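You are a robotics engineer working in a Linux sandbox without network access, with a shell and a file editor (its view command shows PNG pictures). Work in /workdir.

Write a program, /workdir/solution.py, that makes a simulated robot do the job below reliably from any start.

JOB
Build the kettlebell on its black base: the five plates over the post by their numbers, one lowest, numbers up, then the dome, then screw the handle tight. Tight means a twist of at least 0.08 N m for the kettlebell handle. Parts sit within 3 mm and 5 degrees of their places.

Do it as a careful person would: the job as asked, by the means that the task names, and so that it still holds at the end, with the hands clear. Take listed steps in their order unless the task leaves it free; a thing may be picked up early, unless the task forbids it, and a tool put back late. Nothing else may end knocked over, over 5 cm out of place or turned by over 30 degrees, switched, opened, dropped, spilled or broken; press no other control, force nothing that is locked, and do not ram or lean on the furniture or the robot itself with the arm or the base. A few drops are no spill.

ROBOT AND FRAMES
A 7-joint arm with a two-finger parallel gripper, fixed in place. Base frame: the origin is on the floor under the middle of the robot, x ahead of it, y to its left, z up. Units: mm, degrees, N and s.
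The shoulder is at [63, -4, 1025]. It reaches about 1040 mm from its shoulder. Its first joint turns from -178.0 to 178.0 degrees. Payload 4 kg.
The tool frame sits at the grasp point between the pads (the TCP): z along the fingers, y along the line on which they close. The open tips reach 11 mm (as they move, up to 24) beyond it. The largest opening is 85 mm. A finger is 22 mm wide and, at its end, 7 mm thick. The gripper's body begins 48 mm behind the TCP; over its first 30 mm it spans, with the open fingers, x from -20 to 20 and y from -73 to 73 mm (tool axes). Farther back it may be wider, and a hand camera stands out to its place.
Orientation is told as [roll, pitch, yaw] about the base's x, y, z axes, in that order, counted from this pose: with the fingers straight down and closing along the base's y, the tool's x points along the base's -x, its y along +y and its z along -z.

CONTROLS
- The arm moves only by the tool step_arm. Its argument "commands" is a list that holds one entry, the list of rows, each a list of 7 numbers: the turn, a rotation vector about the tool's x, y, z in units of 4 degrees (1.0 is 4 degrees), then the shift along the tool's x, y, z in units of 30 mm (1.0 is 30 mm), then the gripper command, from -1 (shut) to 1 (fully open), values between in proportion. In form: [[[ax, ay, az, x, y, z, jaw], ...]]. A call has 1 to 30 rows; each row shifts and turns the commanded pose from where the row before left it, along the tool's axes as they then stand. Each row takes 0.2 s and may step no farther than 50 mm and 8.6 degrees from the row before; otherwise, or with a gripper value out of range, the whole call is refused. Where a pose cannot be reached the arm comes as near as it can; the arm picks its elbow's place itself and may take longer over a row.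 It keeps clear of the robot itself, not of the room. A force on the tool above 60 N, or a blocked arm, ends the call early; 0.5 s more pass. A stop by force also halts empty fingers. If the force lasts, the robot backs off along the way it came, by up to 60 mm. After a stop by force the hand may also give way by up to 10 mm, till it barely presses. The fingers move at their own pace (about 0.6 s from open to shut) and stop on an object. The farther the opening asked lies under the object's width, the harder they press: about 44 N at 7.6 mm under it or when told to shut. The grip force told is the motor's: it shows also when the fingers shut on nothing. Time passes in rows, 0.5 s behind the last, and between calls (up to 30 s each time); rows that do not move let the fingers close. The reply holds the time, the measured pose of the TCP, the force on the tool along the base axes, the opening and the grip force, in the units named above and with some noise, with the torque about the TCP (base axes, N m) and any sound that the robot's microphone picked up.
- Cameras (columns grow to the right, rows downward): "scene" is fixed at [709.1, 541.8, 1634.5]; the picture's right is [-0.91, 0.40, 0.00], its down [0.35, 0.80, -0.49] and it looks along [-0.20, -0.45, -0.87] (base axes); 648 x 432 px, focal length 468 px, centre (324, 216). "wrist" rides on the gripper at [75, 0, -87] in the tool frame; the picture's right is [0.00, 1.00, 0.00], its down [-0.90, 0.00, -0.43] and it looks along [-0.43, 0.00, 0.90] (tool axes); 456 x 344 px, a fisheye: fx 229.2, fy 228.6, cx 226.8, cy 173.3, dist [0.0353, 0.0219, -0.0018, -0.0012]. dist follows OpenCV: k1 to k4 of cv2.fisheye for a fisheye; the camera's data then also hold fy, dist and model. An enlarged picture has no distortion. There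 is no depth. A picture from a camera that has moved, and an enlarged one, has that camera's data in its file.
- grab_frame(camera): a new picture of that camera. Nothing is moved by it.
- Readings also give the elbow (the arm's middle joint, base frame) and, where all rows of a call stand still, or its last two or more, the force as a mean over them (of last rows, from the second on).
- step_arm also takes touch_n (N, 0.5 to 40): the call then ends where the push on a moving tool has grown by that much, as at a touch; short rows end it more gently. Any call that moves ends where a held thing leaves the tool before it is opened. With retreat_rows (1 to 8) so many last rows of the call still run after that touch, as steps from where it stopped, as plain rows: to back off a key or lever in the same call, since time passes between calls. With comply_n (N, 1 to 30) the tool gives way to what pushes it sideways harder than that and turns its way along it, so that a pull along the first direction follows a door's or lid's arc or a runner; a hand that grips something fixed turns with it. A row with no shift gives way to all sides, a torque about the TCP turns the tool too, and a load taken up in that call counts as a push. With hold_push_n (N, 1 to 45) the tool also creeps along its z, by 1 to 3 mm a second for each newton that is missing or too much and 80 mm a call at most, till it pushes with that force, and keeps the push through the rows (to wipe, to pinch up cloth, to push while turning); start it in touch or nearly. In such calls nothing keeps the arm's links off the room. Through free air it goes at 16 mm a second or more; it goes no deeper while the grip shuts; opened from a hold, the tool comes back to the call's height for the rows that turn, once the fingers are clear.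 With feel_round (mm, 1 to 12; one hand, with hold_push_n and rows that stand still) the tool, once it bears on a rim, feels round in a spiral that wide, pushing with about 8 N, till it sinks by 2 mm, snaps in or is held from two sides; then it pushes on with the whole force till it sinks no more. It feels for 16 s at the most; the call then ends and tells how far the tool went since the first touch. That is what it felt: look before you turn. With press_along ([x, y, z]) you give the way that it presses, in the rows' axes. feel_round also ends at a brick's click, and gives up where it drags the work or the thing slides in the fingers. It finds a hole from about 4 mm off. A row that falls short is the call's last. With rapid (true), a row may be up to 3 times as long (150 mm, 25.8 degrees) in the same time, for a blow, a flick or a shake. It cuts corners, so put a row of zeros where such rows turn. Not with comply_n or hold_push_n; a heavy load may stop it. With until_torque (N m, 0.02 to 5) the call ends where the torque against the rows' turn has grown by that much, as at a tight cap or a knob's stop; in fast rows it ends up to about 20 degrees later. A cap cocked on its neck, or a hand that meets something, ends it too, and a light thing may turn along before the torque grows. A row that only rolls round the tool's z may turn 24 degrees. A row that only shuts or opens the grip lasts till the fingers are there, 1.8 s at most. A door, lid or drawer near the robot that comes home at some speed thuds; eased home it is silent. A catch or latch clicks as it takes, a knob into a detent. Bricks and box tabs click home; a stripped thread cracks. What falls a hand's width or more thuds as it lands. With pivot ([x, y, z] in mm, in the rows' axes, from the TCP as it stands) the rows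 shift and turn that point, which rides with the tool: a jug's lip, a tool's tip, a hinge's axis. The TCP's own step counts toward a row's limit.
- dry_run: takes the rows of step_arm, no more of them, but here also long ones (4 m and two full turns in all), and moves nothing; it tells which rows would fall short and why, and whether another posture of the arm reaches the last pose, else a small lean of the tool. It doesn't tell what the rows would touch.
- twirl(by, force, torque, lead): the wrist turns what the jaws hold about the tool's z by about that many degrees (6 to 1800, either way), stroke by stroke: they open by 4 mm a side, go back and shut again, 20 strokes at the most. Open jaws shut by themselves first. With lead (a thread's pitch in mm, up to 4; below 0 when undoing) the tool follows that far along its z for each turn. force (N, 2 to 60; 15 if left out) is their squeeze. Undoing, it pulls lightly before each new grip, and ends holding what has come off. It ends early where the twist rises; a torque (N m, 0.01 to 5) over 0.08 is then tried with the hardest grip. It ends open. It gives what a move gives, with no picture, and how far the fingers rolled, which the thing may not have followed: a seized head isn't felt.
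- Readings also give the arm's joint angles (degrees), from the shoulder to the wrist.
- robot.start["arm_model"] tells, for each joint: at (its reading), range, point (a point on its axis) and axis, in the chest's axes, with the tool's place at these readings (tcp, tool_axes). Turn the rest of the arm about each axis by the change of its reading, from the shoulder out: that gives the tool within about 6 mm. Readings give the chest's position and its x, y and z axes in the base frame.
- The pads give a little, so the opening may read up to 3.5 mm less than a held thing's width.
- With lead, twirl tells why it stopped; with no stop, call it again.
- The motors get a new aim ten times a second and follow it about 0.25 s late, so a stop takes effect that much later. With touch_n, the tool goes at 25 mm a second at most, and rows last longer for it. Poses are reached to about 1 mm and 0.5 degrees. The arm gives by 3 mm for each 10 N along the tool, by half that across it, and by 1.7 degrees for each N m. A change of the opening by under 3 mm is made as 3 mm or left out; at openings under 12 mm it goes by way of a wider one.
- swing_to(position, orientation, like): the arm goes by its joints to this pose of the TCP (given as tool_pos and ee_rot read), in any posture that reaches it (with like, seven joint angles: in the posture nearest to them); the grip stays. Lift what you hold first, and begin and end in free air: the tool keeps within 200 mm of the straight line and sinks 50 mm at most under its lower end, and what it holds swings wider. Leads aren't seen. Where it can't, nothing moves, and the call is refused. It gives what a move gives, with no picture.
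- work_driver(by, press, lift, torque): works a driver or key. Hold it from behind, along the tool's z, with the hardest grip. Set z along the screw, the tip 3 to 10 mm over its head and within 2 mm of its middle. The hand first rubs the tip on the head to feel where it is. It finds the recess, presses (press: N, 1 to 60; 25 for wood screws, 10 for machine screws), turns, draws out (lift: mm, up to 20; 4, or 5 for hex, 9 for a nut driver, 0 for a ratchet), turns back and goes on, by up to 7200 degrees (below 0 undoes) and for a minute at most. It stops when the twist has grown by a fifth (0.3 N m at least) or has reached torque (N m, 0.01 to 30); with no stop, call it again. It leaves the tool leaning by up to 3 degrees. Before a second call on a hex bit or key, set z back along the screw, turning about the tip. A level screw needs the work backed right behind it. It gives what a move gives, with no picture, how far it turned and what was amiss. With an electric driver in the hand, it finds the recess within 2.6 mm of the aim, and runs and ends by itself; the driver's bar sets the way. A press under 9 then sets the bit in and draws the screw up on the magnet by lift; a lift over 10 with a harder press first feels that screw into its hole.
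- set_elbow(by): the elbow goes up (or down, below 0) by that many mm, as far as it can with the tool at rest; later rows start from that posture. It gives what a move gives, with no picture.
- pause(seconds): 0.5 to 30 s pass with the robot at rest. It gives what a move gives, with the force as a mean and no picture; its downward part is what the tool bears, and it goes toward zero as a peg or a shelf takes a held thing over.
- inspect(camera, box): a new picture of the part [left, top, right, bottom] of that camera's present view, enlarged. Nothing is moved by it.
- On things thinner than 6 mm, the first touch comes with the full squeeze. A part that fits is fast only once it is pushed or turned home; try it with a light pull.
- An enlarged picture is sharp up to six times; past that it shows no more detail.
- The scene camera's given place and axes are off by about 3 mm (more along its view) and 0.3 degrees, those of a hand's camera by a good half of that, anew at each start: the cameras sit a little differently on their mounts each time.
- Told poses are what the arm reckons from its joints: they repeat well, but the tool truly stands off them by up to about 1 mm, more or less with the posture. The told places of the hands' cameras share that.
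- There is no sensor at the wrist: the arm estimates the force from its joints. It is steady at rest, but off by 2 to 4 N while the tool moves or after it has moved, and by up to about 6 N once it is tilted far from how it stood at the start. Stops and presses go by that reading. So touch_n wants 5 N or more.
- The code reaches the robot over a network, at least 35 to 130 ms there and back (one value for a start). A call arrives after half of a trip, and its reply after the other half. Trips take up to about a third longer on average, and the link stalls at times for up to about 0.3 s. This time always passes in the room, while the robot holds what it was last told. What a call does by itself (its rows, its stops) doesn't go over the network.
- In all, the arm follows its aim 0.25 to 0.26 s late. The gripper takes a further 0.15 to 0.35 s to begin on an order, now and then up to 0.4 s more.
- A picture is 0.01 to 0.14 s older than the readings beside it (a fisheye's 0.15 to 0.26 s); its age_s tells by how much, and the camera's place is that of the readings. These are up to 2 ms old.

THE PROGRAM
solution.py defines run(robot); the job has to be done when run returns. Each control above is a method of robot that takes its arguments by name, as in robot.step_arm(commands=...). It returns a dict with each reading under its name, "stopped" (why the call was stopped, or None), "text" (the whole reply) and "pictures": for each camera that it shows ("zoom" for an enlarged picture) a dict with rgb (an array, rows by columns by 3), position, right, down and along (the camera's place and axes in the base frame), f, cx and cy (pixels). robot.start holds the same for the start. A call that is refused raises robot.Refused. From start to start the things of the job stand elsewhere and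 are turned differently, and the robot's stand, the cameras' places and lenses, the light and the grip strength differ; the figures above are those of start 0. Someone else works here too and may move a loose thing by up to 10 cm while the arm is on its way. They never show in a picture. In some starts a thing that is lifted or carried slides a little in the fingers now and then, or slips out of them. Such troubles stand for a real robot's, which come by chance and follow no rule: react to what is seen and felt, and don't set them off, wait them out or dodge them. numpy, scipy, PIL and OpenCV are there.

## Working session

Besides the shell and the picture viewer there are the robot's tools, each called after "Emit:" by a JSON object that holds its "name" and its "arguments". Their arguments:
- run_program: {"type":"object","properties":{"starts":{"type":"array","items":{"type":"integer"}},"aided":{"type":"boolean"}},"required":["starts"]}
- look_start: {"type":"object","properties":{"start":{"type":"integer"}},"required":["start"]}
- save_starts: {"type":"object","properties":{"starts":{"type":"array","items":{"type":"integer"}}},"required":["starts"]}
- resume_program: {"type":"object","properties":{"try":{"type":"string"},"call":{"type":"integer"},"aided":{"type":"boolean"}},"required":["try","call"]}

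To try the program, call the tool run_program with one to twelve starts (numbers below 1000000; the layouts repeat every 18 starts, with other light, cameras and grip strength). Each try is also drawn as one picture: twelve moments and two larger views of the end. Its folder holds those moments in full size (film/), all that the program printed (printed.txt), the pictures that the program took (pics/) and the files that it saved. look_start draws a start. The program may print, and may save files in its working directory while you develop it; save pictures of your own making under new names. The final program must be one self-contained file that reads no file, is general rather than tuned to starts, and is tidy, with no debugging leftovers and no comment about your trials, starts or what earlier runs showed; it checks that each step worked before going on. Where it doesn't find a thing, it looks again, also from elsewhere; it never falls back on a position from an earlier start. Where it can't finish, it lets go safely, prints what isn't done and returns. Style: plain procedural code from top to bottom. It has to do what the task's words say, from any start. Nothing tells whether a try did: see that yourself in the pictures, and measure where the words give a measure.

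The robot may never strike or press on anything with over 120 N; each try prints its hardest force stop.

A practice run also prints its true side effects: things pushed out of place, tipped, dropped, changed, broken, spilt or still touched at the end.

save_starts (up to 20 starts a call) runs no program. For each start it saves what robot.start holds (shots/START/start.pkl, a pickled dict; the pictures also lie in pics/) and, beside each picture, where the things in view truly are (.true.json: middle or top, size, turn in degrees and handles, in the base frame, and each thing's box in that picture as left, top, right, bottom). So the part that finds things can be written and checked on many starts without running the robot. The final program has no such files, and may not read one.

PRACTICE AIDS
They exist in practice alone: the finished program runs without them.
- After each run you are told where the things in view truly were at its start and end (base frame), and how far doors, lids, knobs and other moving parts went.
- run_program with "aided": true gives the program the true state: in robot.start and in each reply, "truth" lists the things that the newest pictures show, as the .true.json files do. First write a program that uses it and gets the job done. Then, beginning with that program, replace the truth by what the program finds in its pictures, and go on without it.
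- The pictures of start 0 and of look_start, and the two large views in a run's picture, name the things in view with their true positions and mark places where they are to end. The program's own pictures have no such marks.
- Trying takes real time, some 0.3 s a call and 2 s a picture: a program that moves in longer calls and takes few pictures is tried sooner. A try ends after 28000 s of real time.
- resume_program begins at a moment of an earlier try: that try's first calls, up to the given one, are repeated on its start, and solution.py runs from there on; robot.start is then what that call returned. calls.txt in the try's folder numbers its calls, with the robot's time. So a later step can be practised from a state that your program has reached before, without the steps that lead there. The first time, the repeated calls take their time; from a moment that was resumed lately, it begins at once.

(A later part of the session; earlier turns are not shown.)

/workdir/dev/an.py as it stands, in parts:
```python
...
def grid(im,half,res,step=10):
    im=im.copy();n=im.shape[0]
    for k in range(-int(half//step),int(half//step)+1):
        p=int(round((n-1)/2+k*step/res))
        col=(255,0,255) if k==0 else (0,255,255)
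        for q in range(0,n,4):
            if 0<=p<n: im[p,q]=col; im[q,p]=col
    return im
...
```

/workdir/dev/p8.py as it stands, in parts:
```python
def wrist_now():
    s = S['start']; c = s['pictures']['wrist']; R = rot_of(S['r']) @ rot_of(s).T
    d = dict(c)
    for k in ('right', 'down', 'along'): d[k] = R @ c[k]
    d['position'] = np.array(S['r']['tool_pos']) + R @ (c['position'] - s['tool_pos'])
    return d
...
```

View /workdir/pics/m1.png

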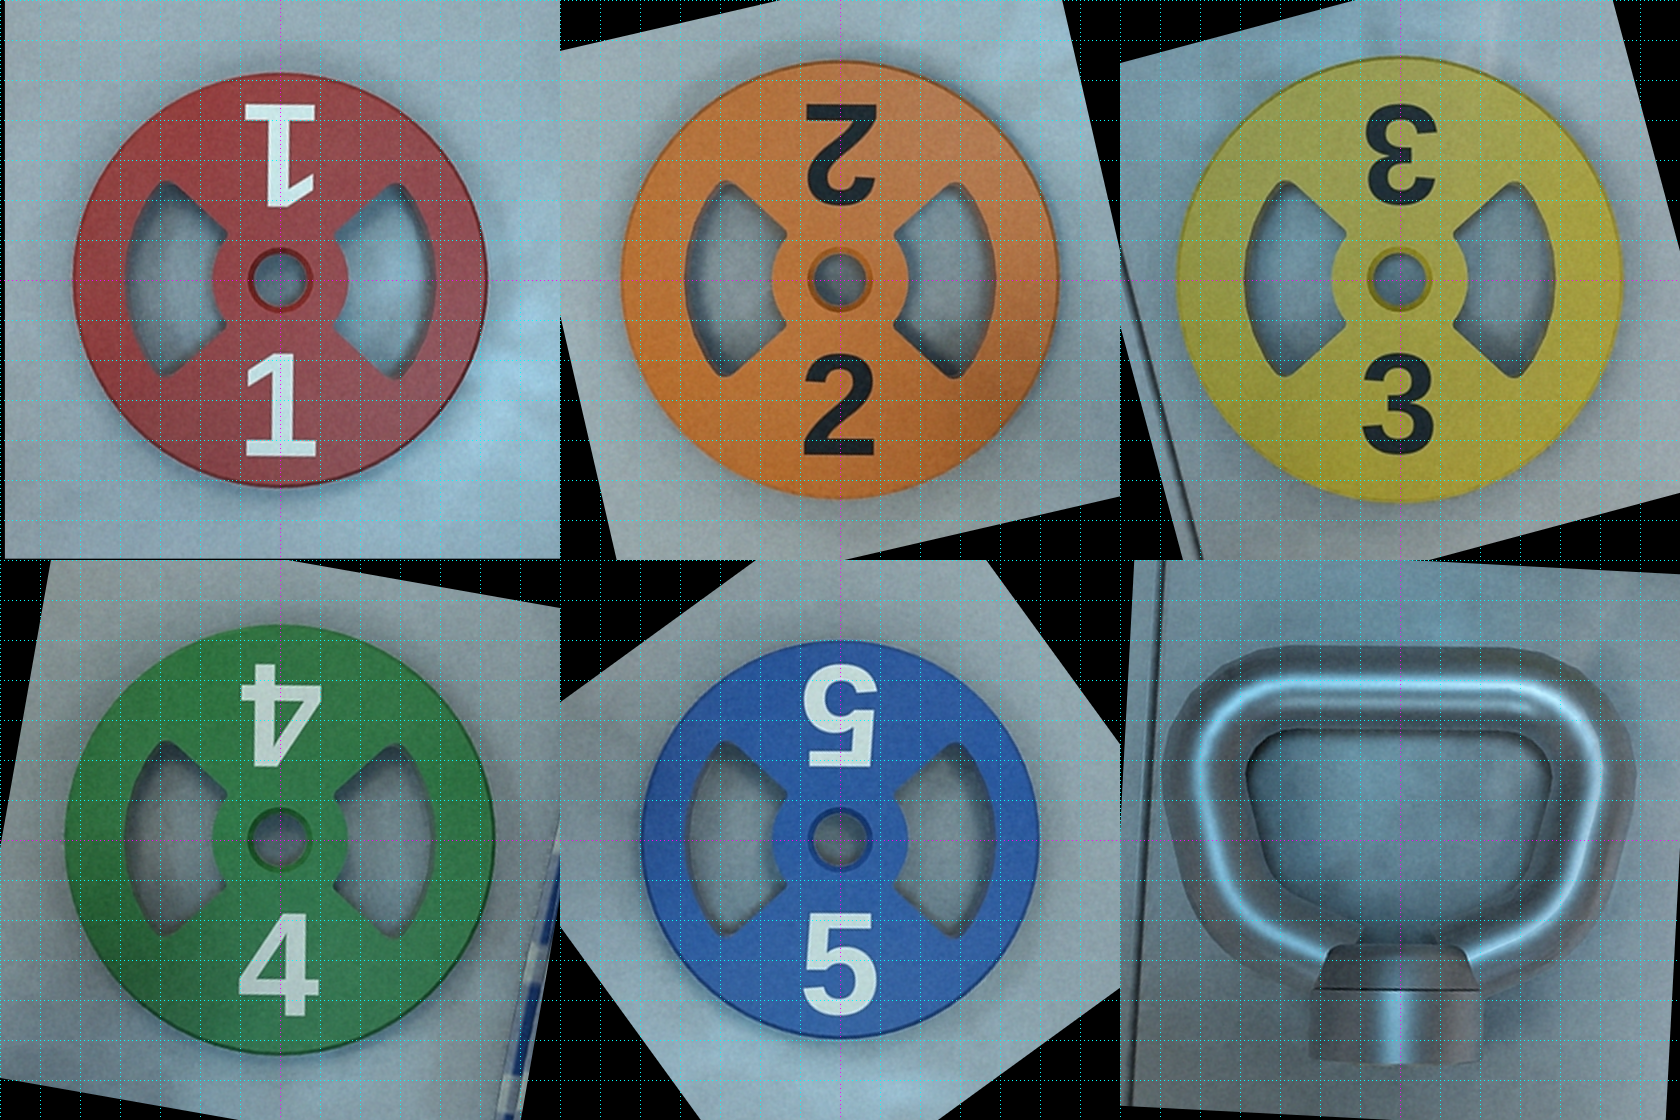

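```bash
cd /workdir && cat > dev/see.py <<'E'
"""Build the kettlebell: plates 1 to 5 over the post, then the dome, then the handle, screwed tight.

Units are mm, degrees and N. A pose is a 4 x 4 matrix. A part's origin is the middle of its underside
(for the handle: of its hub's face), its z runs along the hole, and its x through the windows or along the bar.
"""
import cv2
import numpy as np
from scipy.spatial.transform import Rotation

COUNTER = 760.0
PLATE_RADIUS = {1: 52.0, 2: 55.0, 3: 56.0, 4: 54.0, 5: 50.0}
PLATE_HEIGHT, BASE_HEIGHT, DOME_HEIGHT, POST_HEIGHT = 10.0, 22.0, 26.0, 113.0
BAR_HEIGHT, TUBE_RADIUS = 93.0, 10.5
LYING_TILT, LYING_HUB_HEIGHT = 97.8, 23.1
HANDLE_LINE = [(22, 26.5), (30, 31), (37, 38), (42, 47), (47.5, 68), (48.5, 75), (46.5, 83), (42, 89), (35, 92.3),
               (27, BAR_HEIGHT), (0, BAR_HEIGHT)]
DIGIT_STROKES = {
    1: [(-7, 24.5), (0.5, 20), (0.5, 42), (-7, 42), (7, 42)],
    2: [(-6.5, 25), (-4, 21), (0, 20), (4, 21.5), (6, 25.5), (4, 30), (-4, 36.5), (-6.5, 42), (7, 42)],
    3: [(-6.5, 24.5), (-4, 21), (0, 20), (4, 21), (5.5, 25), (3.5, 29), (-2, 30.5), (4, 32), (6, 36.5), (4, 40.5),
        (0, 42), (-4.5, 41), (-7, 37)],
    4: [(4, 42.5), (4, 20), (2, 20.5), (-8.5, 37), (8, 37)],
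    5: [(6, 20), (-5, 20), (-5.5, 30.5), (0, 28.5), (4.5, 30), (6.5, 35), (4.5, 40), (0, 42), (-4.5, 41), (-7, 37.5)],
}
X, Y, Z = np.eye(3)


# ---------------------------------------------------------------- geometry

def wrap(angle):
    return (angle + 180) % 360 - 180


def unit(v):
    return v / (np.linalg.norm(v, axis=-1, keepdims=True) + 1e-12)


def direction(angle):
    return np.array([np.cos(np.radians(angle)), np.sin(np.radians(angle)), 0.0])


def bearing(v):
    return float(np.degrees(np.arctan2(v[1], v[0])))


def turn(axis, angle):
    return Rotation.from_rotvec(np.radians(angle) * np.asarray(axis, float)).as_matrix()


def pose_of(position, axes=np.eye(3)):
    pose = np.eye(4)
    pose[:3, :3], pose[:3, 3] = axes, position
    return pose


def place(pose, points):
    return np.asarray(points, float) @ pose[:3, :3].T + pose[:3, 3]


def tilt_of(pose):
    return float(np.degrees(np.arccos(np.clip(pose[2, 2], -1, 1))))


# ---------------------------------------------------------------- outlines of the parts

def arc(radius, height, first=0, last=360):
    return [radius * direction(a) + height * Z for a in np.linspace(first, last, 61)]


def edge(line, tube=0.0, wall=0.0, gap=4.0):
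    """Rows of point, tangent, tube radius and wall height along a line that has the material on its left."""
    line = np.asarray(line, float)
    run = np.r_[0, np.cumsum(np.linalg.norm(np.diff(line, axis=0), axis=1))]
    marks = np.linspace(0, run[-1], max(2, round(run[-1] / gap)) + 1)
    ends = np.stack([np.interp(marks, run, line[:, k]) for k in range(3)], 1)
    rows = np.c_[(ends[1:] + ends[:-1]) / 2, unit(np.diff(ends, axis=0)), np.tile([tube, wall], (len(marks) - 1, 1))]
    return np.r_[rows, rows * [1, 1, 1, 1, 1, 1, -1, 1]] if tube else rows


def shape_of(name):
    if name in PLATE_RADIUS:
        parts = [edge(arc(PLATE_RADIUS[name], 9.3), wall=8.6), edge(arc(6.6, 8.5, 360, 0), wall=7)]
        for a in (0, 180):
            parts += [edge(arc(39, 10, a + 36, a - 36), wall=10), edge(arc(17, 10, a - 34, a + 34), wall=10),
                      edge([r * direction(a - 41) + 10 * Z for r in (36, 20)], wall=10),
                      edge([r * direction(a + 41) + 10 * Z for r in (20, 36)], wall=10)]
    elif name == 'dome':
        parts = [edge(arc(46, 1)), edge(arc(6.7, DOME_HEIGHT, 360, 0), wall=DOME_HEIGHT, gap=2)]
    elif name == 'base':
        parts = [edge(arc(48.5, BASE_HEIGHT))]
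    elif name == 'tip':
        parts = [edge(arc(5, 0), gap=1)]
    else:
        ring = [(x, 0, z) for x, z in HANDLE_LINE] + [(-x, 0, z) for x, z in HANDLE_LINE[-2::-1]]
        parts = [edge(ring, tube=TUBE_RADIUS), edge([(0, 0, 1), (0, 0, 16)], tube=21, gap=2),
                 edge(arc(21, 0), gap=3), edge(arc(21, 17), gap=3)]
    return np.vstack(parts)


def outline(name, pose, eye):
    """The points of a part's outline as seen from the eye, their tangents and their normals across the view."""
    shape = shape_of(name)
    points, along, up = place(pose, shape[:, :3]), shape[:, 3:6] @ pose[:3, :3].T, pose[:3, 2]
    view = unit(points - eye)
    facing = np.sum(np.cross(along, up) * view, 1)
    across = np.cross(along, view)
    seen = np.linalg.norm(across, axis=1) > 0.5
    across = unit(across)
    points = points + shape[:, 6:7] * across - np.outer(shape[:, 7] * (facing < 0), up)
    if name == 'handle':
        seen &= (shape[:, 6] != 0) | (facing < 0) | ((shape[:, 2] == 0) & (view @ up > 0))
        spine = place(pose, shape[shape[:, 6] == TUBE_RADIUS, :3])
        offset = spine[None] - points[:, None]
        depth = np.sum(offset * view[:, None], 2)
        aside = np.linalg.norm(offset - depth[..., None] * view[:, None], axis=2)
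        seen &= ~np.any((depth < -3) & (aside < TUBE_RADIUS - 1), axis=1)
    return points[seen], along[seen], across[seen]


# ---------------------------------------------------------------- pictures

def project(cam, points):
    d = np.asarray(points, float) - cam['position']
    x, y, z = d @ cam['right'], d @ cam['down'], d @ cam['along']
    if cam.get('model') == 'fisheye':
        r = np.hypot(x, y) + 1e-9
        angle = np.arctan2(r, z)
        scale = angle * np.polyval([*cam['dist'][::-1], 1], angle ** 2) / r
    else:
        scale = 1 / np.maximum(z, 1e-3)
    return np.stack([cam['f'] * x * scale + cam['cx'], cam.get('fy', cam['f']) * y * scale + cam['cy']], -1)


def in_view(cam, points):
    """Which points lie inside the picture and are not behind the gripper."""
    uv = project(cam, points)
    inside = np.all((uv > 2) & (uv < np.array(cam['rgb'].shape[1::-1]) - 3), axis=-1)
    to_tool = np.linalg.inv(cam['tool'])
    eye, local = place(to_tool, cam['position']), place(to_tool, points)
    for x in (13, -13):
        share = (eye[0] - x) / np.maximum(eye[0] - local[..., 0], 1e-3)
        y, z = (eye[k] + share * (local[..., k] - eye[k]) for k in (1, 2))
        finger = (np.abs(y) > cam['width'] / 2 - 2) & (np.abs(y) < cam['width'] / 2 + 16 + np.maximum(0, 10 - z))
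        inside &= ~((share < 1.1) & ((finger & (z < 27)) | (z < -52)))
    return inside


def colours(cam, points):
    """The logarithm of the picture's colours at a grid of points in space."""
    uv = project(cam, points).astype(np.float32)
    picture = cv2.GaussianBlur(np.log(cam['rgb'].astype(np.float32) + 12), (0, 0), 0.7)
    return cv2.remap(picture, uv[..., 0], uv[..., 1], cv2.INTER_LINEAR, borderMode=cv2.BORDER_REPLICATE)


def rough_poses(cam, name, rest, low, high, step):
    """The likeliest poses of a part that rests like `rest`, between two corners, judged by the run of edges."""
    eye, level, margin = cam['position'], rest[2, 3], 130
    x0, y0 = low[0] - margin, low[1] - margin
    gx, gy = np.meshgrid(np.arange(x0, high[0] + margin), np.arange(y0, high[1] + margin))
    plane = np.dstack([gx, gy, np.full(gx.shape, level)])
    flat = cv2.GaussianBlur(colours(cam, plane), (0, 0), 0.8)
    field = np.sum((np.gradient(flat, axis=1) + 1j * np.gradient(flat, axis=0)) ** 2, 2)
    valid = in_view(cam, plane)
    if not valid.any():
        return []
    field = field * valid / (np.abs(field) + 12 * np.median(np.abs(field[valid])) + 1e-9)
    field = cv2.GaussianBlur(np.dstack([field.real, field.imag]), (0, 0), 0.6 * step) @ np.array([1, -1j], np.complex64)
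    shape = shape_of(name)
    shape = shape[::2] if len(shape) > 100 else shape
    if name == 'handle':
        shape = shape[shape[:, 6] != 0] * [1, 1, 1, 1, 1, 1, 0.7, 1]
    xs, ys = np.arange(low[0], high[0], step), np.arange(low[1], high[1], step)
    span = 0 if name in ('base', 'dome') else 360 if tilt_of(rest) > 45 else 180
    yaws = np.arange(0, span + 1, 12.0)
    scores = np.zeros((len(yaws), len(ys), len(xs)), np.float32)
    for score, yaw in zip(scores, yaws):
        axes = turn(Z, yaw) @ rest[:3, :3]
        for point, along, tube in zip(shape[:, :3] @ axes.T, shape[:, 3:6] @ axes.T, shape[:, 6]):
            drop = eye[2] - level - point[2]
            scale = (eye[2] - level) / drop
            dx, dy = xs[None] + point[0] - eye[0], ys[:, None] + point[1] - eye[1]
            normal = 1j * (along[0] + 1j * along[1])
            if abs(along[2]) > 0.2:
                normal = normal + (1j * dx - dy) * along[2] / drop
            normal = normal / (np.abs(normal) + 1e-6)
            col = np.clip(eye[0] + scale * (dx + tube * normal.real) - x0 + 0.5, 0, field.shape[1] - 1).astype(int)
            row = np.clip(eye[1] + scale * (dy + tube * normal.imag) - y0 + 0.5, 0, field.shape[0] - 1).astype(int)
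            score += (field[row, col] * normal ** 2).real
    poses = []
    for _ in range(8):
        k, j, i = np.unravel_index(np.argmax(scores), scores.shape)
        poses.append(pose_of([xs[i], ys[j], level], turn(Z, yaws[k]) @ rest[:3, :3]))
        scores[:, np.hypot(xs[None] - xs[i], ys[:, None] - ys[j]) < 25] = -np.inf
    return poses


def fit(cams, name, pose, rise=0.0, lean=0.0, start=4.0):
    """Draw a pose onto the edges in the pictures; returns it and the share of its outline that lies on edges.

    rise (mm) and lean (degrees) tell how far its height and its tilt may be in doubt.
    """
    first, share = pose, 0.0
    doubt = np.array([30, 30, rise, *np.radians([lean, lean, 30])]) + 1e-5
    for spread in start * np.array([1, 1, 0.75, 0.55, 0.4, 0.3]).clip(0.6 / start).repeat(1).tolist() + [0.8, 0.6, 0.5] if False else [start, start, 0.7 * start, 0.5 * start, 0.35 * start, 0.9, 0.7, 0.5, 0.5]:
        offsets = np.arange(-3 * spread - 2, 3 * spread + 2.1, 0.25)
        rows, gaps, weights, hits = [], [], [], []
        for cam in cams:
            points, along, across = outline(name, pose, cam['position'])
            seen = in_view(cam, points)
            if seen.sum() < 12:
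                return pose, 0.0
            points, along, across = points[seen], along[seen], across[seen]
            line = points[:, None] + offsets[:, None] * across[:, None]
            reach = 0.4 if name == 'tip' else 1.5
            slope = np.gradient(sum(colours(cam, line + t * along[:, None]) for t in (-reach, 0, reach)), axis=1)
            slope -= np.dstack([cv2.medianBlur(np.ascontiguousarray(slope[:, ::4, c]), 5).repeat(4, 1)[:, :len(offsets)] * 0 for c in range(3)])
            strength = np.linalg.norm(slope, axis=2)
            peak = (strength > np.roll(strength, 1, 1)) & (strength >= np.roll(strength, -1, 1))
            strength = peak * strength ** 2 / (strength ** 2 + (4 * np.percentile(strength, 35)) ** 2 + 1e-12)
            pull = strength ** 2 * np.exp(-0.5 * (offsets / spread) ** 2)
            total = pull.sum(1)
            gaps.append(pull @ offsets / (total + 1e-9))
            weights.append(total / (total + 0.1))
            hits.append(np.max(strength * (np.abs(offsets) < 1.1), axis=1))
            rows.append(np.c_[across, np.cross(points - pose[:3, 3], across)])
        rows, gaps, weights = np.vstack(rows), np.concatenate(gaps), np.concatenate(weights)
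        share = float(np.mean(np.concatenate(hits)))
        moved = np.r_[pose[:3, 3] - first[:3, 3], Rotation.from_matrix(pose[:3, :3] @ first[:3, :3].T).as_rotvec()]
        prior = spread ** 2 / doubt ** 2
        change = np.linalg.solve((rows.T * weights) @ rows + np.diag(prior), rows.T @ (weights * gaps) - prior * moved)
        pose = pose_of(pose[:3, 3] + change[:3], Rotation.from_rotvec(change[3:]).as_matrix() @ pose[:3, :3])
    return pose, share


def read_number(cam, pose):
    """The number printed on a plate, or None."""
    x, y = np.meshgrid(np.arange(-12, 12.1, 0.5), np.arange(16, 46.1, 0.5))
    face = sum(colours(cam, place(pose, np.dstack([side * x, -side * y, np.full(x.shape, PLATE_HEIGHT)])))
               for side in (1, -1)).sum(2)
    match = {}
    for number, strokes in DIGIT_STROKES.items():
        drawn = cv2.polylines(np.zeros(x.shape, np.float32), [np.int32((np.array(strokes) + [12, -16]) * 2)], False, 1, 7)
        match[number] = np.abs(cv2.matchTemplate(face, cv2.GaussianBlur(drawn, (0, 0), 1.5)[2:-2, 2:-2], cv2.TM_CCOEFF_NORMED)).max()
    number = max(match, key=match.get)
    read_number.match = match
    return number if match[number] > 0.7 else None
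E
python3 - <<'E'
import re
s=open('/workdir/dev/see.py').read()
s=s.replace("for spread in start * np.array([1, 1, 0.75, 0.55, 0.4, 0.3]).clip(0.6 / start).repeat(1).tolist() + [0.8, 0.6, 0.5] if False else [start,","for spread in [start,")
s=re.sub(r"            slope -= np.dstack.*\n","",s)
open('/workdir/dev/see.py','w').write(s)
E
cat > dev/ev.py <<'E'
import sys,pickle,time; sys.path.insert(0,'/workdir/dev')
from see import *
R0=np.diag([-1.,1,-1])
STARTS=[18,19,20,22,23,26,27,28,29,31,32,35]
COL={1:'red',2:'orange',3:'yellow',4:'green',5:'blue'}
def tname(n): return COL[n]+' weight plate' if n in COL else 'kettlebell '+n
def load(f,reading=None):
    r=pickle.load(open(f,'rb')); cam=dict(list(r['pictures'].values())[0]); rd=reading or r['reading']
    cam['tool']=pose_of(rd['tool_pos'],Rotation.from_euler('xyz',rd['ee_rot'],degrees=True).as_matrix()@R0); cam['width']=rd['width']
    return cam,{t['name']:t for t in r.get('truth',[])}
UP=pose_of([0,0,COUNTER]); LY=pose_of([0,0,COUNTER+LYING_HUB_HEIGHT],turn(X,LYING_TILT))
def draw(cam,name,pose,im=None,k=2,col=(255,0,255)):
    if im is None: im=cv2.resize(cam['rgb'],None,fx=k,fy=k,interpolation=cv2.INTER_CUBIC); im=np.clip(im*(140/np.percentile(im,80)),0,255).astype(np.uint8)
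    P,_,_=outline(name,pose,cam['position']); v=in_view(cam,P)
    for (u,w),s in zip((project(cam,P)+0.5)*k-0.5,v): cv2.circle(im,(int(round(u)),int(round(w))),1,col if s else (0,255,255),-1)
    return im
def mont(f,ims,cols):
    h=max(i.shape[0] for i in ims);w=max(i.shape[1] for i in ims)
    W=np.zeros((h*((len(ims)+cols-1)//cols),w*cols,3),np.uint8)
    for j,i in enumerate(ims): W[(j//cols)*h:(j//cols)*h+i.shape[0],(j%cols)*w:(j%cols)*w+i.shape[1]]=i
    cv2.imwrite(f,W[...,::-1])
E
cat > /tmp/a2.py <<'E'
import sys; sys.path.insert(0,'/workdir/dev')
from ev import *
np.set_printoptions(precision=2,suppress=True,linewidth=200)
ims=[]
for s in STARTS:
    for n in [1,2,3,4,5,'base','dome','handle']:
        cam,T=load(f'runs/011_start{s}/look_{COL.get(n,n)}.pkl'); t=T[tname(n)]; c=np.array(t['centre'])
        rest=LY if t['tilt']>45 else UP
        t0=time.time(); ps=rough_poses(cam,n,rest,c[:2]-70,c[:2]+70,3); t1=time.time()
        p,sc=fit([cam],n,ps[0],rise=5); p2,sc2=fit([cam],n,ps[1],rise=5)
        mid=place(p,[0,0,52 if n=='handle' else 0])
        ex=''
        if n in COL: ex=(read_number(cam,p),np.array(sorted(read_number.match.values())[-2:]))
        print(s,n,mid[:2]-c[:2],'z %.1f'%(p[2,3]-rest[2,3]),'yaw %.1f'%((bearing(p[:3,0])-t['yaw']+90)%180-90),'sc %.2f %.2f'%(sc,sc2),'t %.2f %.2f'%(t1-t0,(time.time()-t1)/2),ex)
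        if s==18 or n=='handle' and s in(22,28,26,29): ims.append(draw(cam,n,p,k=1))
mont('pics/m1.png',ims,4)
E
python3 /tmp/a2.py
```

```text
18 1 [-0.24  2.38] z -1.9 yaw 0.1 sc 0.89 0.36 t 0.08 0.08 (1, array([0.56, 0.96], dtype=float32))
18 2 [-0.89  3.25] z -1.4 yaw -0.2 sc 0.78 0.35 t 0.08 0.08 (2, array([0.66, 0.95], dtype=float32))
18 3 [0.82 2.45] z -1.6 yaw -0.1 sc 0.81 0.36 t 0.08 0.09 (3, array([0.68, 0.92], dtype=float32))
18 4 [0.58 2.55] z -1.1 yaw 0.3 sc 0.82 0.37 t 0.09 0.09 (4, array([0.37, 0.96], dtype=float32))
18 5 [-0.36  2.88] z -1.7 yaw -0.1 sc 0.85 0.38 t 0.08 0.08 (5, array([0.67, 0.93], dtype=float32))
18 base [0.35 1.9 ] z -1.9 yaw -16.3 sc 1.00 0.36 t 0.04 0.05 
18 dome [1.55 2.66] z 0.2 yaw -2.0 sc 0.99 0.36 t 0.05 0.06 
18 handle [2.95 1.04] z -5.4 yaw -0.7 sc 0.60 0.37 t 0.11 0.07 
19 1 [0.03 1.23] z -2.5 yaw -0.6 sc 0.87 0.39 t 0.08 0.08 (1, array([0.57, 0.96], dtype=float32))
19 2 [-1.1   2.73] z -1.9 yaw 0.1 sc 0.74 0.40 t 0.08 0.08 (2, array([0.68, 0.94], dtype=float32))
19 3 [1.28 1.54] z -2.3 yaw -0.2 sc 0.81 0.42 t 0.08 0.08 (3, array([0.68, 0.92], dtype=float32))
19 4 [-0.55  2.46] z -2.1 yaw 0.0 sc 0.78 0.38 t 0.08 0.08 (4, array([0.37, 0.96], dtype=float32))
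19 5 [-0.21  2.83] z -2.6 yaw 0.2 sc 0.77 0.37 t 0.08 0.08 (5, array([0.68, 0.94], dtype=float32))
19 base [0.45 2.24] z -3.2 yaw -77.9 sc 0.99 0.42 t 0.04 0.05 
19 dome [1.16 3.54] z -0.4 yaw 76.2 sc 0.93 0.37 t 0.04 0.05 
19 handle [ 3.13 -0.59] z -4.6 yaw -1.0 sc 0.63 0.34 t 0.11 0.07 
20 1 [ 1.69 -0.32] z -4.4 yaw 0.2 sc 0.91 0.40 t 0.08 0.08 (1, array([0.57, 0.96], dtype=float32))
20 2 [2.5  2.38] z -3.3 yaw -0.6 sc 0.74 0.35 t 0.08 0.08 (2, array([0.68, 0.95], dtype=float32))
20 3 [ 2.28 -1.54] z -3.7 yaw -1.2 sc 0.90 0.42 t 0.08 0.08 (3, array([0.69, 0.93], dtype=float32))
20 4 [1.97 2.29] z -4.2 yaw -0.4 sc 0.84 0.41 t 0.08 0.08 (4, array([0.37, 0.97], dtype=float32))
20 5 [2.82 1.92] z -4.6 yaw 0.5 sc 0.85 0.41 t 0.08 0.08 (5, array([0.68, 0.94], dtype=float32))
20 base [2.37 2.84] z -5.3 yaw -9.9 sc 1.00 0.29 t 0.04 0.05 
20 dome [ 2.97 -0.47] z -3.6 yaw 85.8 sc 0.99 0.35 t 0.04 0.05 
20 handle [ 0.78 -2.68] z -6.3 yaw -0.3 sc 0.69 0.41 t 0.11 0.07 
22 1 [0.13 1.39] z -4.0 yaw -0.1 sc 0.84 0.42 t 0.08 0.08 (1, array([0.58, 0.97], dtype=float32))
22 2 [-0.18  2.2 ] z -3.4 yaw -0.3 sc 0.73 0.35 t 0.08 0.08 (2, array([0.68, 0.95], dtype=float32))
22 3 [0.18 0.82] z -3.9 yaw 0.0 sc 0.83 0.39 t 0.08 0.08 (3, array([0.69, 0.93], dtype=float32))
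22 4 [0.77 2.68] z -2.6 yaw 0.1 sc 0.77 0.42 t 0.09 0.08 (4, array([0.37, 0.96], dtype=float32))
22 5 [0.21 1.29] z -3.4 yaw -0.3 sc 0.78 0.37 t 0.08 0.08 (5, array([0.67, 0.93], dtype=float32))
22 base [0.04 2.26] z -4.0 yaw 15.0 sc 0.99 0.38 t 0.04 0.05 
22 dome [1.07 1.86] z -2.3 yaw 85.3 sc 0.98 0.39 t 0.04 0.06 
22 handle [1.07 3.06] z -7.0 yaw 3.2 sc 0.52 0.37 t 0.11 0.07 
23 1 [-1.4  -0.26] z -1.2 yaw -0.8 sc 0.87 0.40 t 0.08 0.08 (1, array([0.56, 0.96], dtype=float32))
23 2 [-1.59 -0.14] z -0.2 yaw -0.4 sc 0.80 0.40 t 0.08 0.08 (2, array([0.67, 0.94], dtype=float32))
23 3 [-0.48 -0.5 ] z -0.6 yaw -0.6 sc 0.85 0.40 t 0.08 0.08 (3, array([0.69, 0.92], dtype=float32))
23 4 [-1.58  0.86] z -0.6 yaw -0.6 sc 0.85 0.41 t 0.08 0.08 (4, array([0.37, 0.95], dtype=float32))
23 5 [-1.22 -0.52] z -0.9 yaw -0.7 sc 0.85 0.41 t 0.08 0.08 (5, array([0.66, 0.92], dtype=float32))
23 base [-2.31  0.33] z -2.1 yaw -85.4 sc 1.00 0.47 t 0.04 0.05 
23 dome [-0.76 -0.95] z 1.4 yaw 89.0 sc 0.99 0.42 t 0.04 0.05 
23 handle [-1.93  4.07] z -2.4 yaw -7.0 sc 0.50 0.55 t 0.11 0.07 
26 1 [-1.02  0.03] z -2.0 yaw -1.0 sc 0.89 0.38 t 0.08 0.08 (1, array([0.58, 0.97], dtype=float32))
26 2 [0.02 0.21] z -0.8 yaw -0.3 sc 0.79 0.39 t 0.08 0.08 (2, array([0.67, 0.94], dtype=float32))
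26 3 [-1.1   1.49] z -1.8 yaw -0.2 sc 0.80 0.34 t 0.09 0.08 (3, array([0.69, 0.93], dtype=float32))
26 4 [ 0.16 -0.7 ] z -1.6 yaw -1.0 sc 0.82 0.37 t 0.08 0.08 (4, array([0.37, 0.96], dtype=float32))
26 5 [-0.03  0.42] z -1.8 yaw -0.0 sc 0.80 0.44 t 0.08 0.08 (5, array([0.67, 0.93], dtype=float32))
26 base [0.54 0.26] z -3.0 yaw 86.4 sc 0.99 0.40 t 0.04 0.05 
26 dome [-0.33 -0.16] z -0.3 yaw -30.4 sc 0.98 0.42 t 0.04 0.06 
26 handle [-2.19  4.5 ] z -5.3 yaw 0.6 sc 0.59 0.39 t 0.11 0.07 
27 1 [-5.06 -0.62] z -0.8 yaw -0.1 sc 0.91 0.39 t 0.08 0.08 (1, array([0.55, 0.96], dtype=float32))
27 2 [-4.22 -2.24] z 0.5 yaw -0.1 sc 0.82 0.37 t 0.09 0.08 (2, array([0.66, 0.94], dtype=float32))
27 3 [-6.32  0.84] z -0.5 yaw 0.5 sc 0.85 0.42 t 0.08 0.09 (3, array([0.68, 0.93], dtype=float32))
27 4 [-2.81 -1.43] z -0.2 yaw 0.6 sc 0.87 0.40 t 0.09 0.08 (4, array([0.37, 0.96], dtype=float32))
27 5 [-4.55 -1.08] z -0.2 yaw 0.2 sc 0.84 0.41 t 0.08 0.08 (5, array([0.67, 0.93], dtype=float32))
27 base [-3.2 -1.4] z -1.9 yaw 78.6 sc 1.00 0.36 t 0.04 0.05 
27 dome [-3.06  0.22] z 2.9 yaw 5.2 sc 0.99 0.36 t 0.04 0.06 
27 handle [-3.16  0.18] z -2.2 yaw 0.8 sc 0.70 0.43 t 0.11 0.07 
28 1 [ 2.76 -1.7 ] z -1.0 yaw -0.2 sc 0.92 0.41 t 0.09 0.08 (1, array([0.56, 0.96], dtype=float32))
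28 2 [ 2.55 -0.11] z -0.5 yaw 0.4 sc 0.81 0.37 t 0.08 0.08 (2, array([0.67, 0.95], dtype=float32))
28 3 [ 0.18 -2.41] z -0.8 yaw 0.7 sc 0.85 0.32 t 0.08 0.08 (3, array([0.68, 0.93], dtype=float32))
28 4 [ 2.5  -0.96] z -1.1 yaw 0.3 sc 0.89 0.41 t 0.08 0.08 (4, array([0.37, 0.96], dtype=float32))
28 5 [ 2.22 -0.62] z -0.6 yaw 0.1 sc 0.88 0.40 t 0.08 0.08 (5, array([0.68, 0.94], dtype=float32))
28 base [ 2.41 -0.27] z -1.7 yaw -28.6 sc 1.00 0.37 t 0.04 0.05 
28 dome [ 3.43 -1.37] z 0.9 yaw 21.7 sc 0.98 0.39 t 0.04 0.05 
28 handle [-34.     0.14] z -0.0 yaw -0.7 sc 0.50 0.36 t 0.11 0.06 
29 1 [-0.17  2.54] z -3.7 yaw -0.9 sc 0.91 0.45 t 0.08 0.08 (1, array([0.59, 0.97], dtype=float32))
29 2 [-0.1   3.47] z -2.0 yaw -0.2 sc 0.78 0.39 t 0.08 0.08 (2, array([0.67, 0.95], dtype=float32))
29 3 [0.67 1.45] z -2.8 yaw -0.9 sc 0.90 0.40 t 0.09 0.08 (3, array([0.69, 0.92], dtype=float32))
29 4 [0.06 3.2 ] z -2.4 yaw 0.3 sc 0.83 0.38 t 0.08 0.08 (4, array([0.37, 0.96], dtype=float32))
29 5 [-0.85  2.26] z -3.9 yaw -0.1 sc 0.83 0.41 t 0.09 0.08 (5, array([0.67, 0.93], dtype=float32))
29 base [ 8.09 -1.95] z -3.4 yaw -73.8 sc 1.00 0.34 t 0.04 0.05 
29 dome [1.62 2.28] z -0.8 yaw -89.0 sc 0.99 0.37 t 0.04 0.06 
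29 handle [0.92 3.01] z -4.5 yaw 0.2 sc 0.69 0.39 t 0.11 0.07 
31 1 [-3.46 -0.16] z -2.3 yaw 0.9 sc 0.88 0.41 t 0.09 0.08 (1, array([0.56, 0.96], dtype=float32))
31 2 [-1.01 -0.04] z -0.9 yaw -0.0 sc 0.81 0.39 t 0.08 0.08 (2, array([0.68, 0.95], dtype=float32))
31 3 [-1.46  0.24] z -0.7 yaw 1.0 sc 0.84 0.36 t 0.08 0.08 (3, array([0.68, 0.92], dtype=float32))
31 4 [-0.2   0.74] z -0.1 yaw 0.6 sc 0.84 0.41 t 0.09 0.08 (4, array([0.38, 0.96], dtype=float32))
31 5 [-2.25  0.36] z -1.8 yaw -0.2 sc 0.85 0.45 t 0.08 0.08 (5, array([0.67, 0.93], dtype=float32))
31 base [-0.72 -0.03] z -1.4 yaw -83.0 sc 1.00 0.36 t 0.04 0.05 
31 dome [-1.97  0.44] z 0.3 yaw -3.7 sc 0.99 0.42 t 0.04 0.06 
31 handle [-2.48  0.89] z -2.9 yaw -0.7 sc 0.67 0.37 t 0.11 0.07 
32 1 [0.72 0.2 ] z -2.6 yaw 0.3 sc 0.92 0.37 t 0.08 0.08 (1, array([0.56, 0.96], dtype=float32))
32 2 [1.68 0.02] z -1.7 yaw 0.3 sc 0.77 0.36 t 0.08 0.08 (2, array([0.67, 0.95], dtype=float32))
32 3 [1.   0.22] z -2.3 yaw 0.5 sc 0.86 0.41 t 0.08 0.08 (3, array([0.69, 0.92], dtype=float32))
32 4 [1.65 0.65] z -1.1 yaw -0.3 sc 0.84 0.36 t 0.08 0.08 (4, array([0.37, 0.96], dtype=float32))
32 5 [1.29 0.32] z -2.8 yaw 0.4 sc 0.85 0.37 t 0.07 0.08 (5, array([0.68, 0.93], dtype=float32))
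32 base [1.08 0.69] z -2.4 yaw 54.7 sc 1.00 0.40 t 0.04 0.05 
32 dome [ 1.11 -0.1 ] z -0.9 yaw 11.6 sc 0.98 0.40 t 0.04 0.05 
32 handle [ 2.54 -1.42] z -6.1 yaw -1.1 sc 0.72 0.43 t 0.11 0.07 
35 1 [-0.13 -1.41] z -1.7 yaw -0.5 sc 0.90 0.37 t 0.09 0.08 (1, array([0.57, 0.96], dtype=float32))
35 2 [-0.84 -0.9 ] z -1.6 yaw -0.1 sc 0.80 0.40 t 0.08 0.08 (2, array([0.68, 0.95], dtype=float32))
35 3 [ 0.42 -0.81] z -2.3 yaw 0.5 sc 0.84 0.36 t 0.09 0.08 (3, array([0.68, 0.92], dtype=float32))
35 4 [ 0.23 -0.78] z -1.3 yaw 0.3 sc 0.84 0.38 t 0.09 0.08 (4, array([0.37, 0.96], dtype=float32))
35 5 [-1.79 -0.61] z -2.2 yaw 0.4 sc 0.80 0.41 t 0.09 0.09 (5, array([0.68, 0.94], dtype=float32))
35 base [-0.64 -1.32] z -2.3 yaw 85.3 sc 0.99 0.48 t 0.04 0.05 
35 dome [ 0.78 -0.95] z -0.3 yaw -66.5 sc 0.98 0.36 t 0.04 0.06 
35 handle [-1.28 -1.79] z -4.8 yaw 0.1 sc 0.68 0.42 t 0.12 0.08 
```

View /workdir/pics/m1.png

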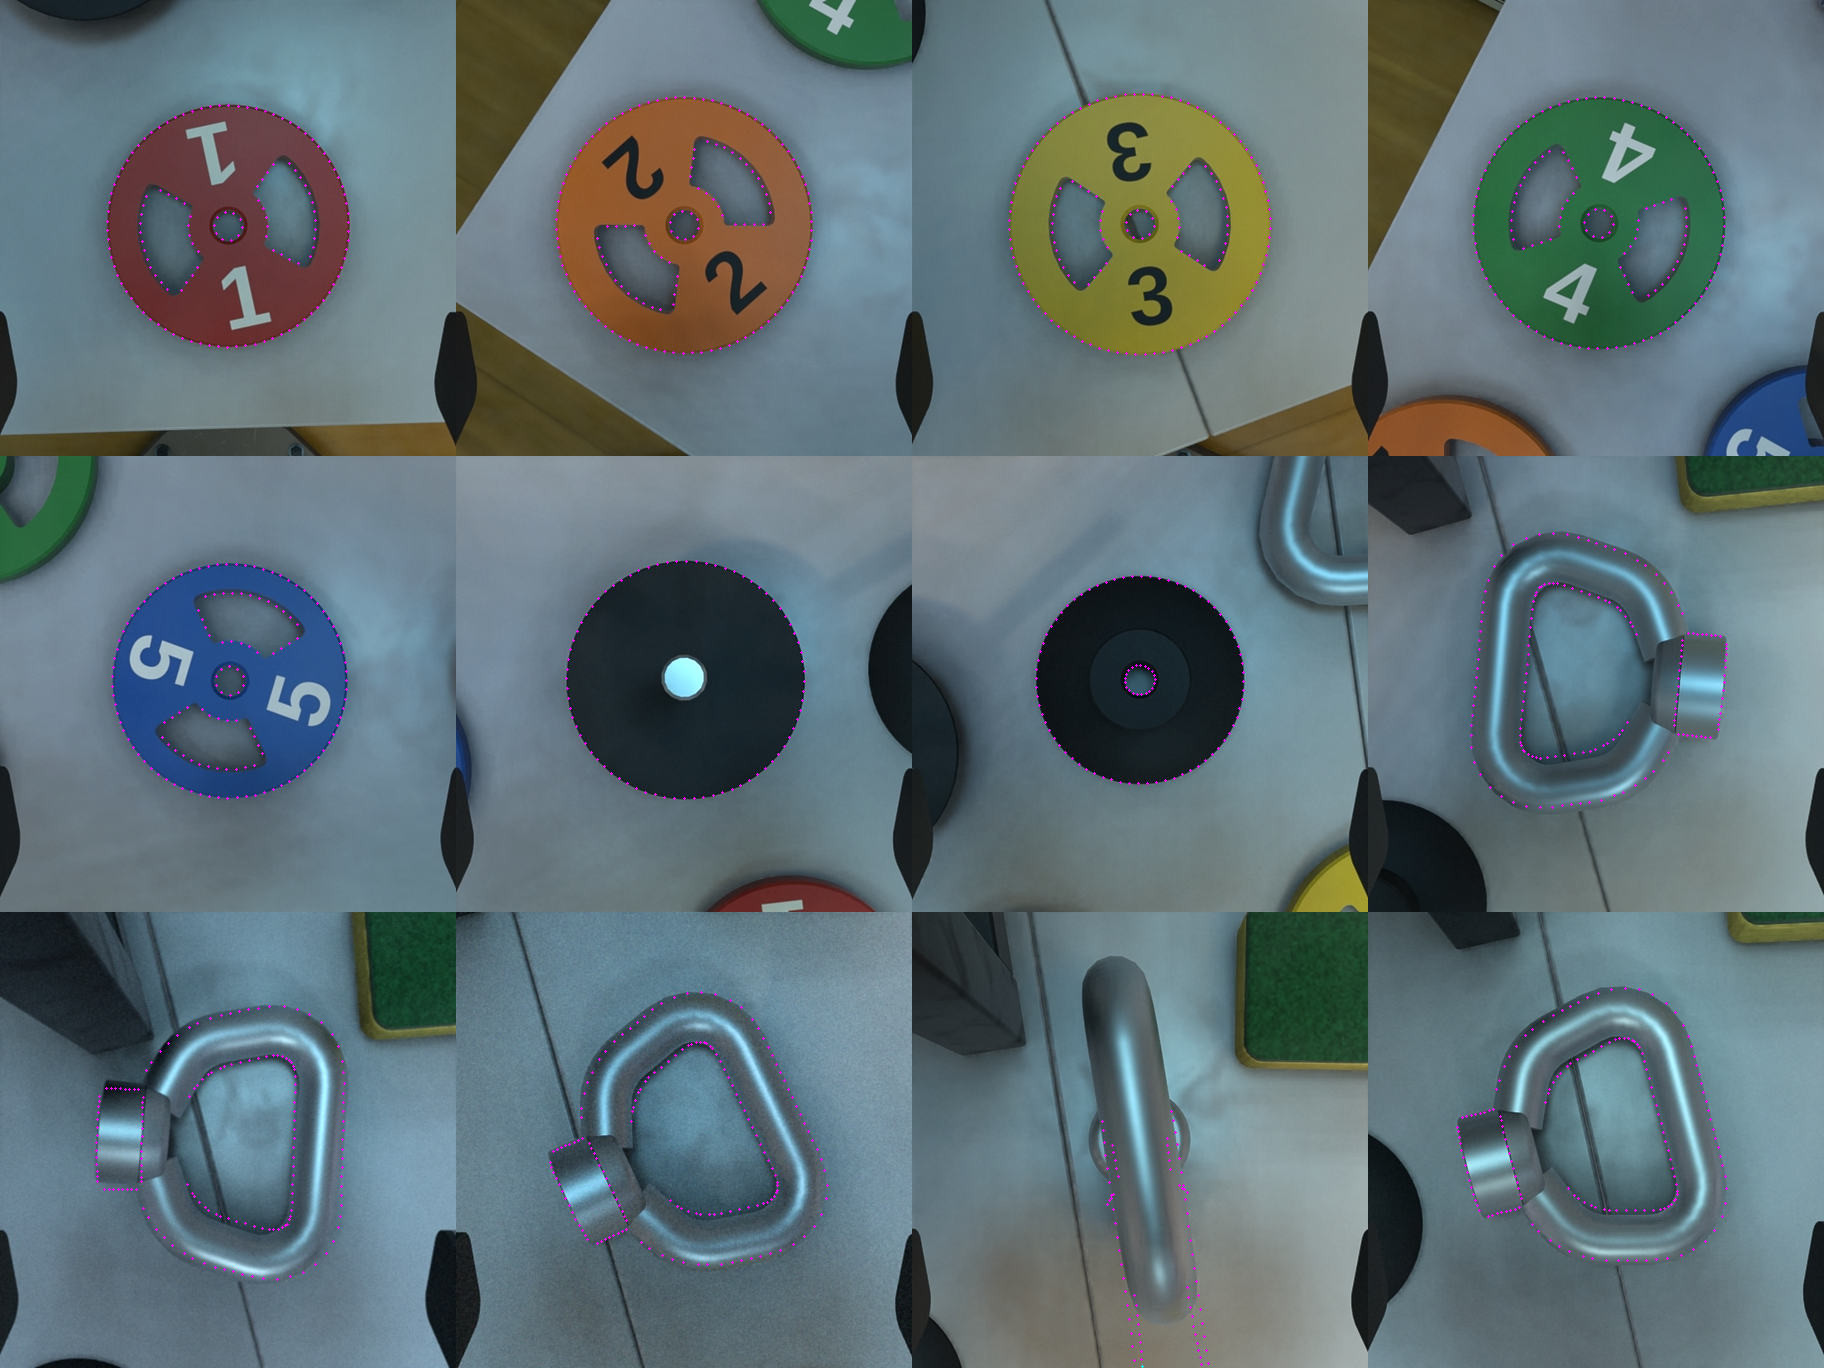

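```bash
cd /workdir && cat > /tmp/a3.py <<'E'
import sys; sys.path.insert(0,'/workdir/dev')
from ev import *
from an import grid
acc=0;acc2=0
x,z=np.meshgrid(np.arange(-70,70,0.125)+0.0625,np.arange(120,-20,-0.125)-0.0625)
for s in [18,19,20,26,27,29,31,32,35]:
    cam,T=load(f'runs/011_start{s}/look_handle.pkl'); t=T[tname('handle')]; c=np.array(t['centre'])
    c1,T1=load(f'runs/011_start{s}/look_dome.pkl'); cd=np.array(T1[tname('dome')]['centre'])
    pd,_=fit([c1],'dome',rough_poses(c1,'dome',UP,cd[:2]-70,cd[:2]+70,3)[0],rise=5)
    cam['position']=cam['position']-Z*(pd[2,3]-760)
    p,sc=fit([cam],'handle',rough_poses(cam,'handle',LY,c[:2]-70,c[:2]+70,3)[0],start=2)
    for sg in (1,-1):
        im=colours(cam,place(p,np.dstack([sg*x,0*x,z]))).sum(2)
        acc=acc+im-im.mean(); acc2=acc2+np.hypot(*np.gradient(cv2.GaussianBlur(im,(0,0),2)))
o=np.clip(acc2/np.percentile(acc2,97)*255,0,255).astype(np.uint8); o=np.dstack([o]*3)
o=grid(o,70,0.125,10)
cv2.imwrite('pics/m1.png',o[...,::-1])
E
python3 /tmp/a3.py
```

```text
(no output)
```

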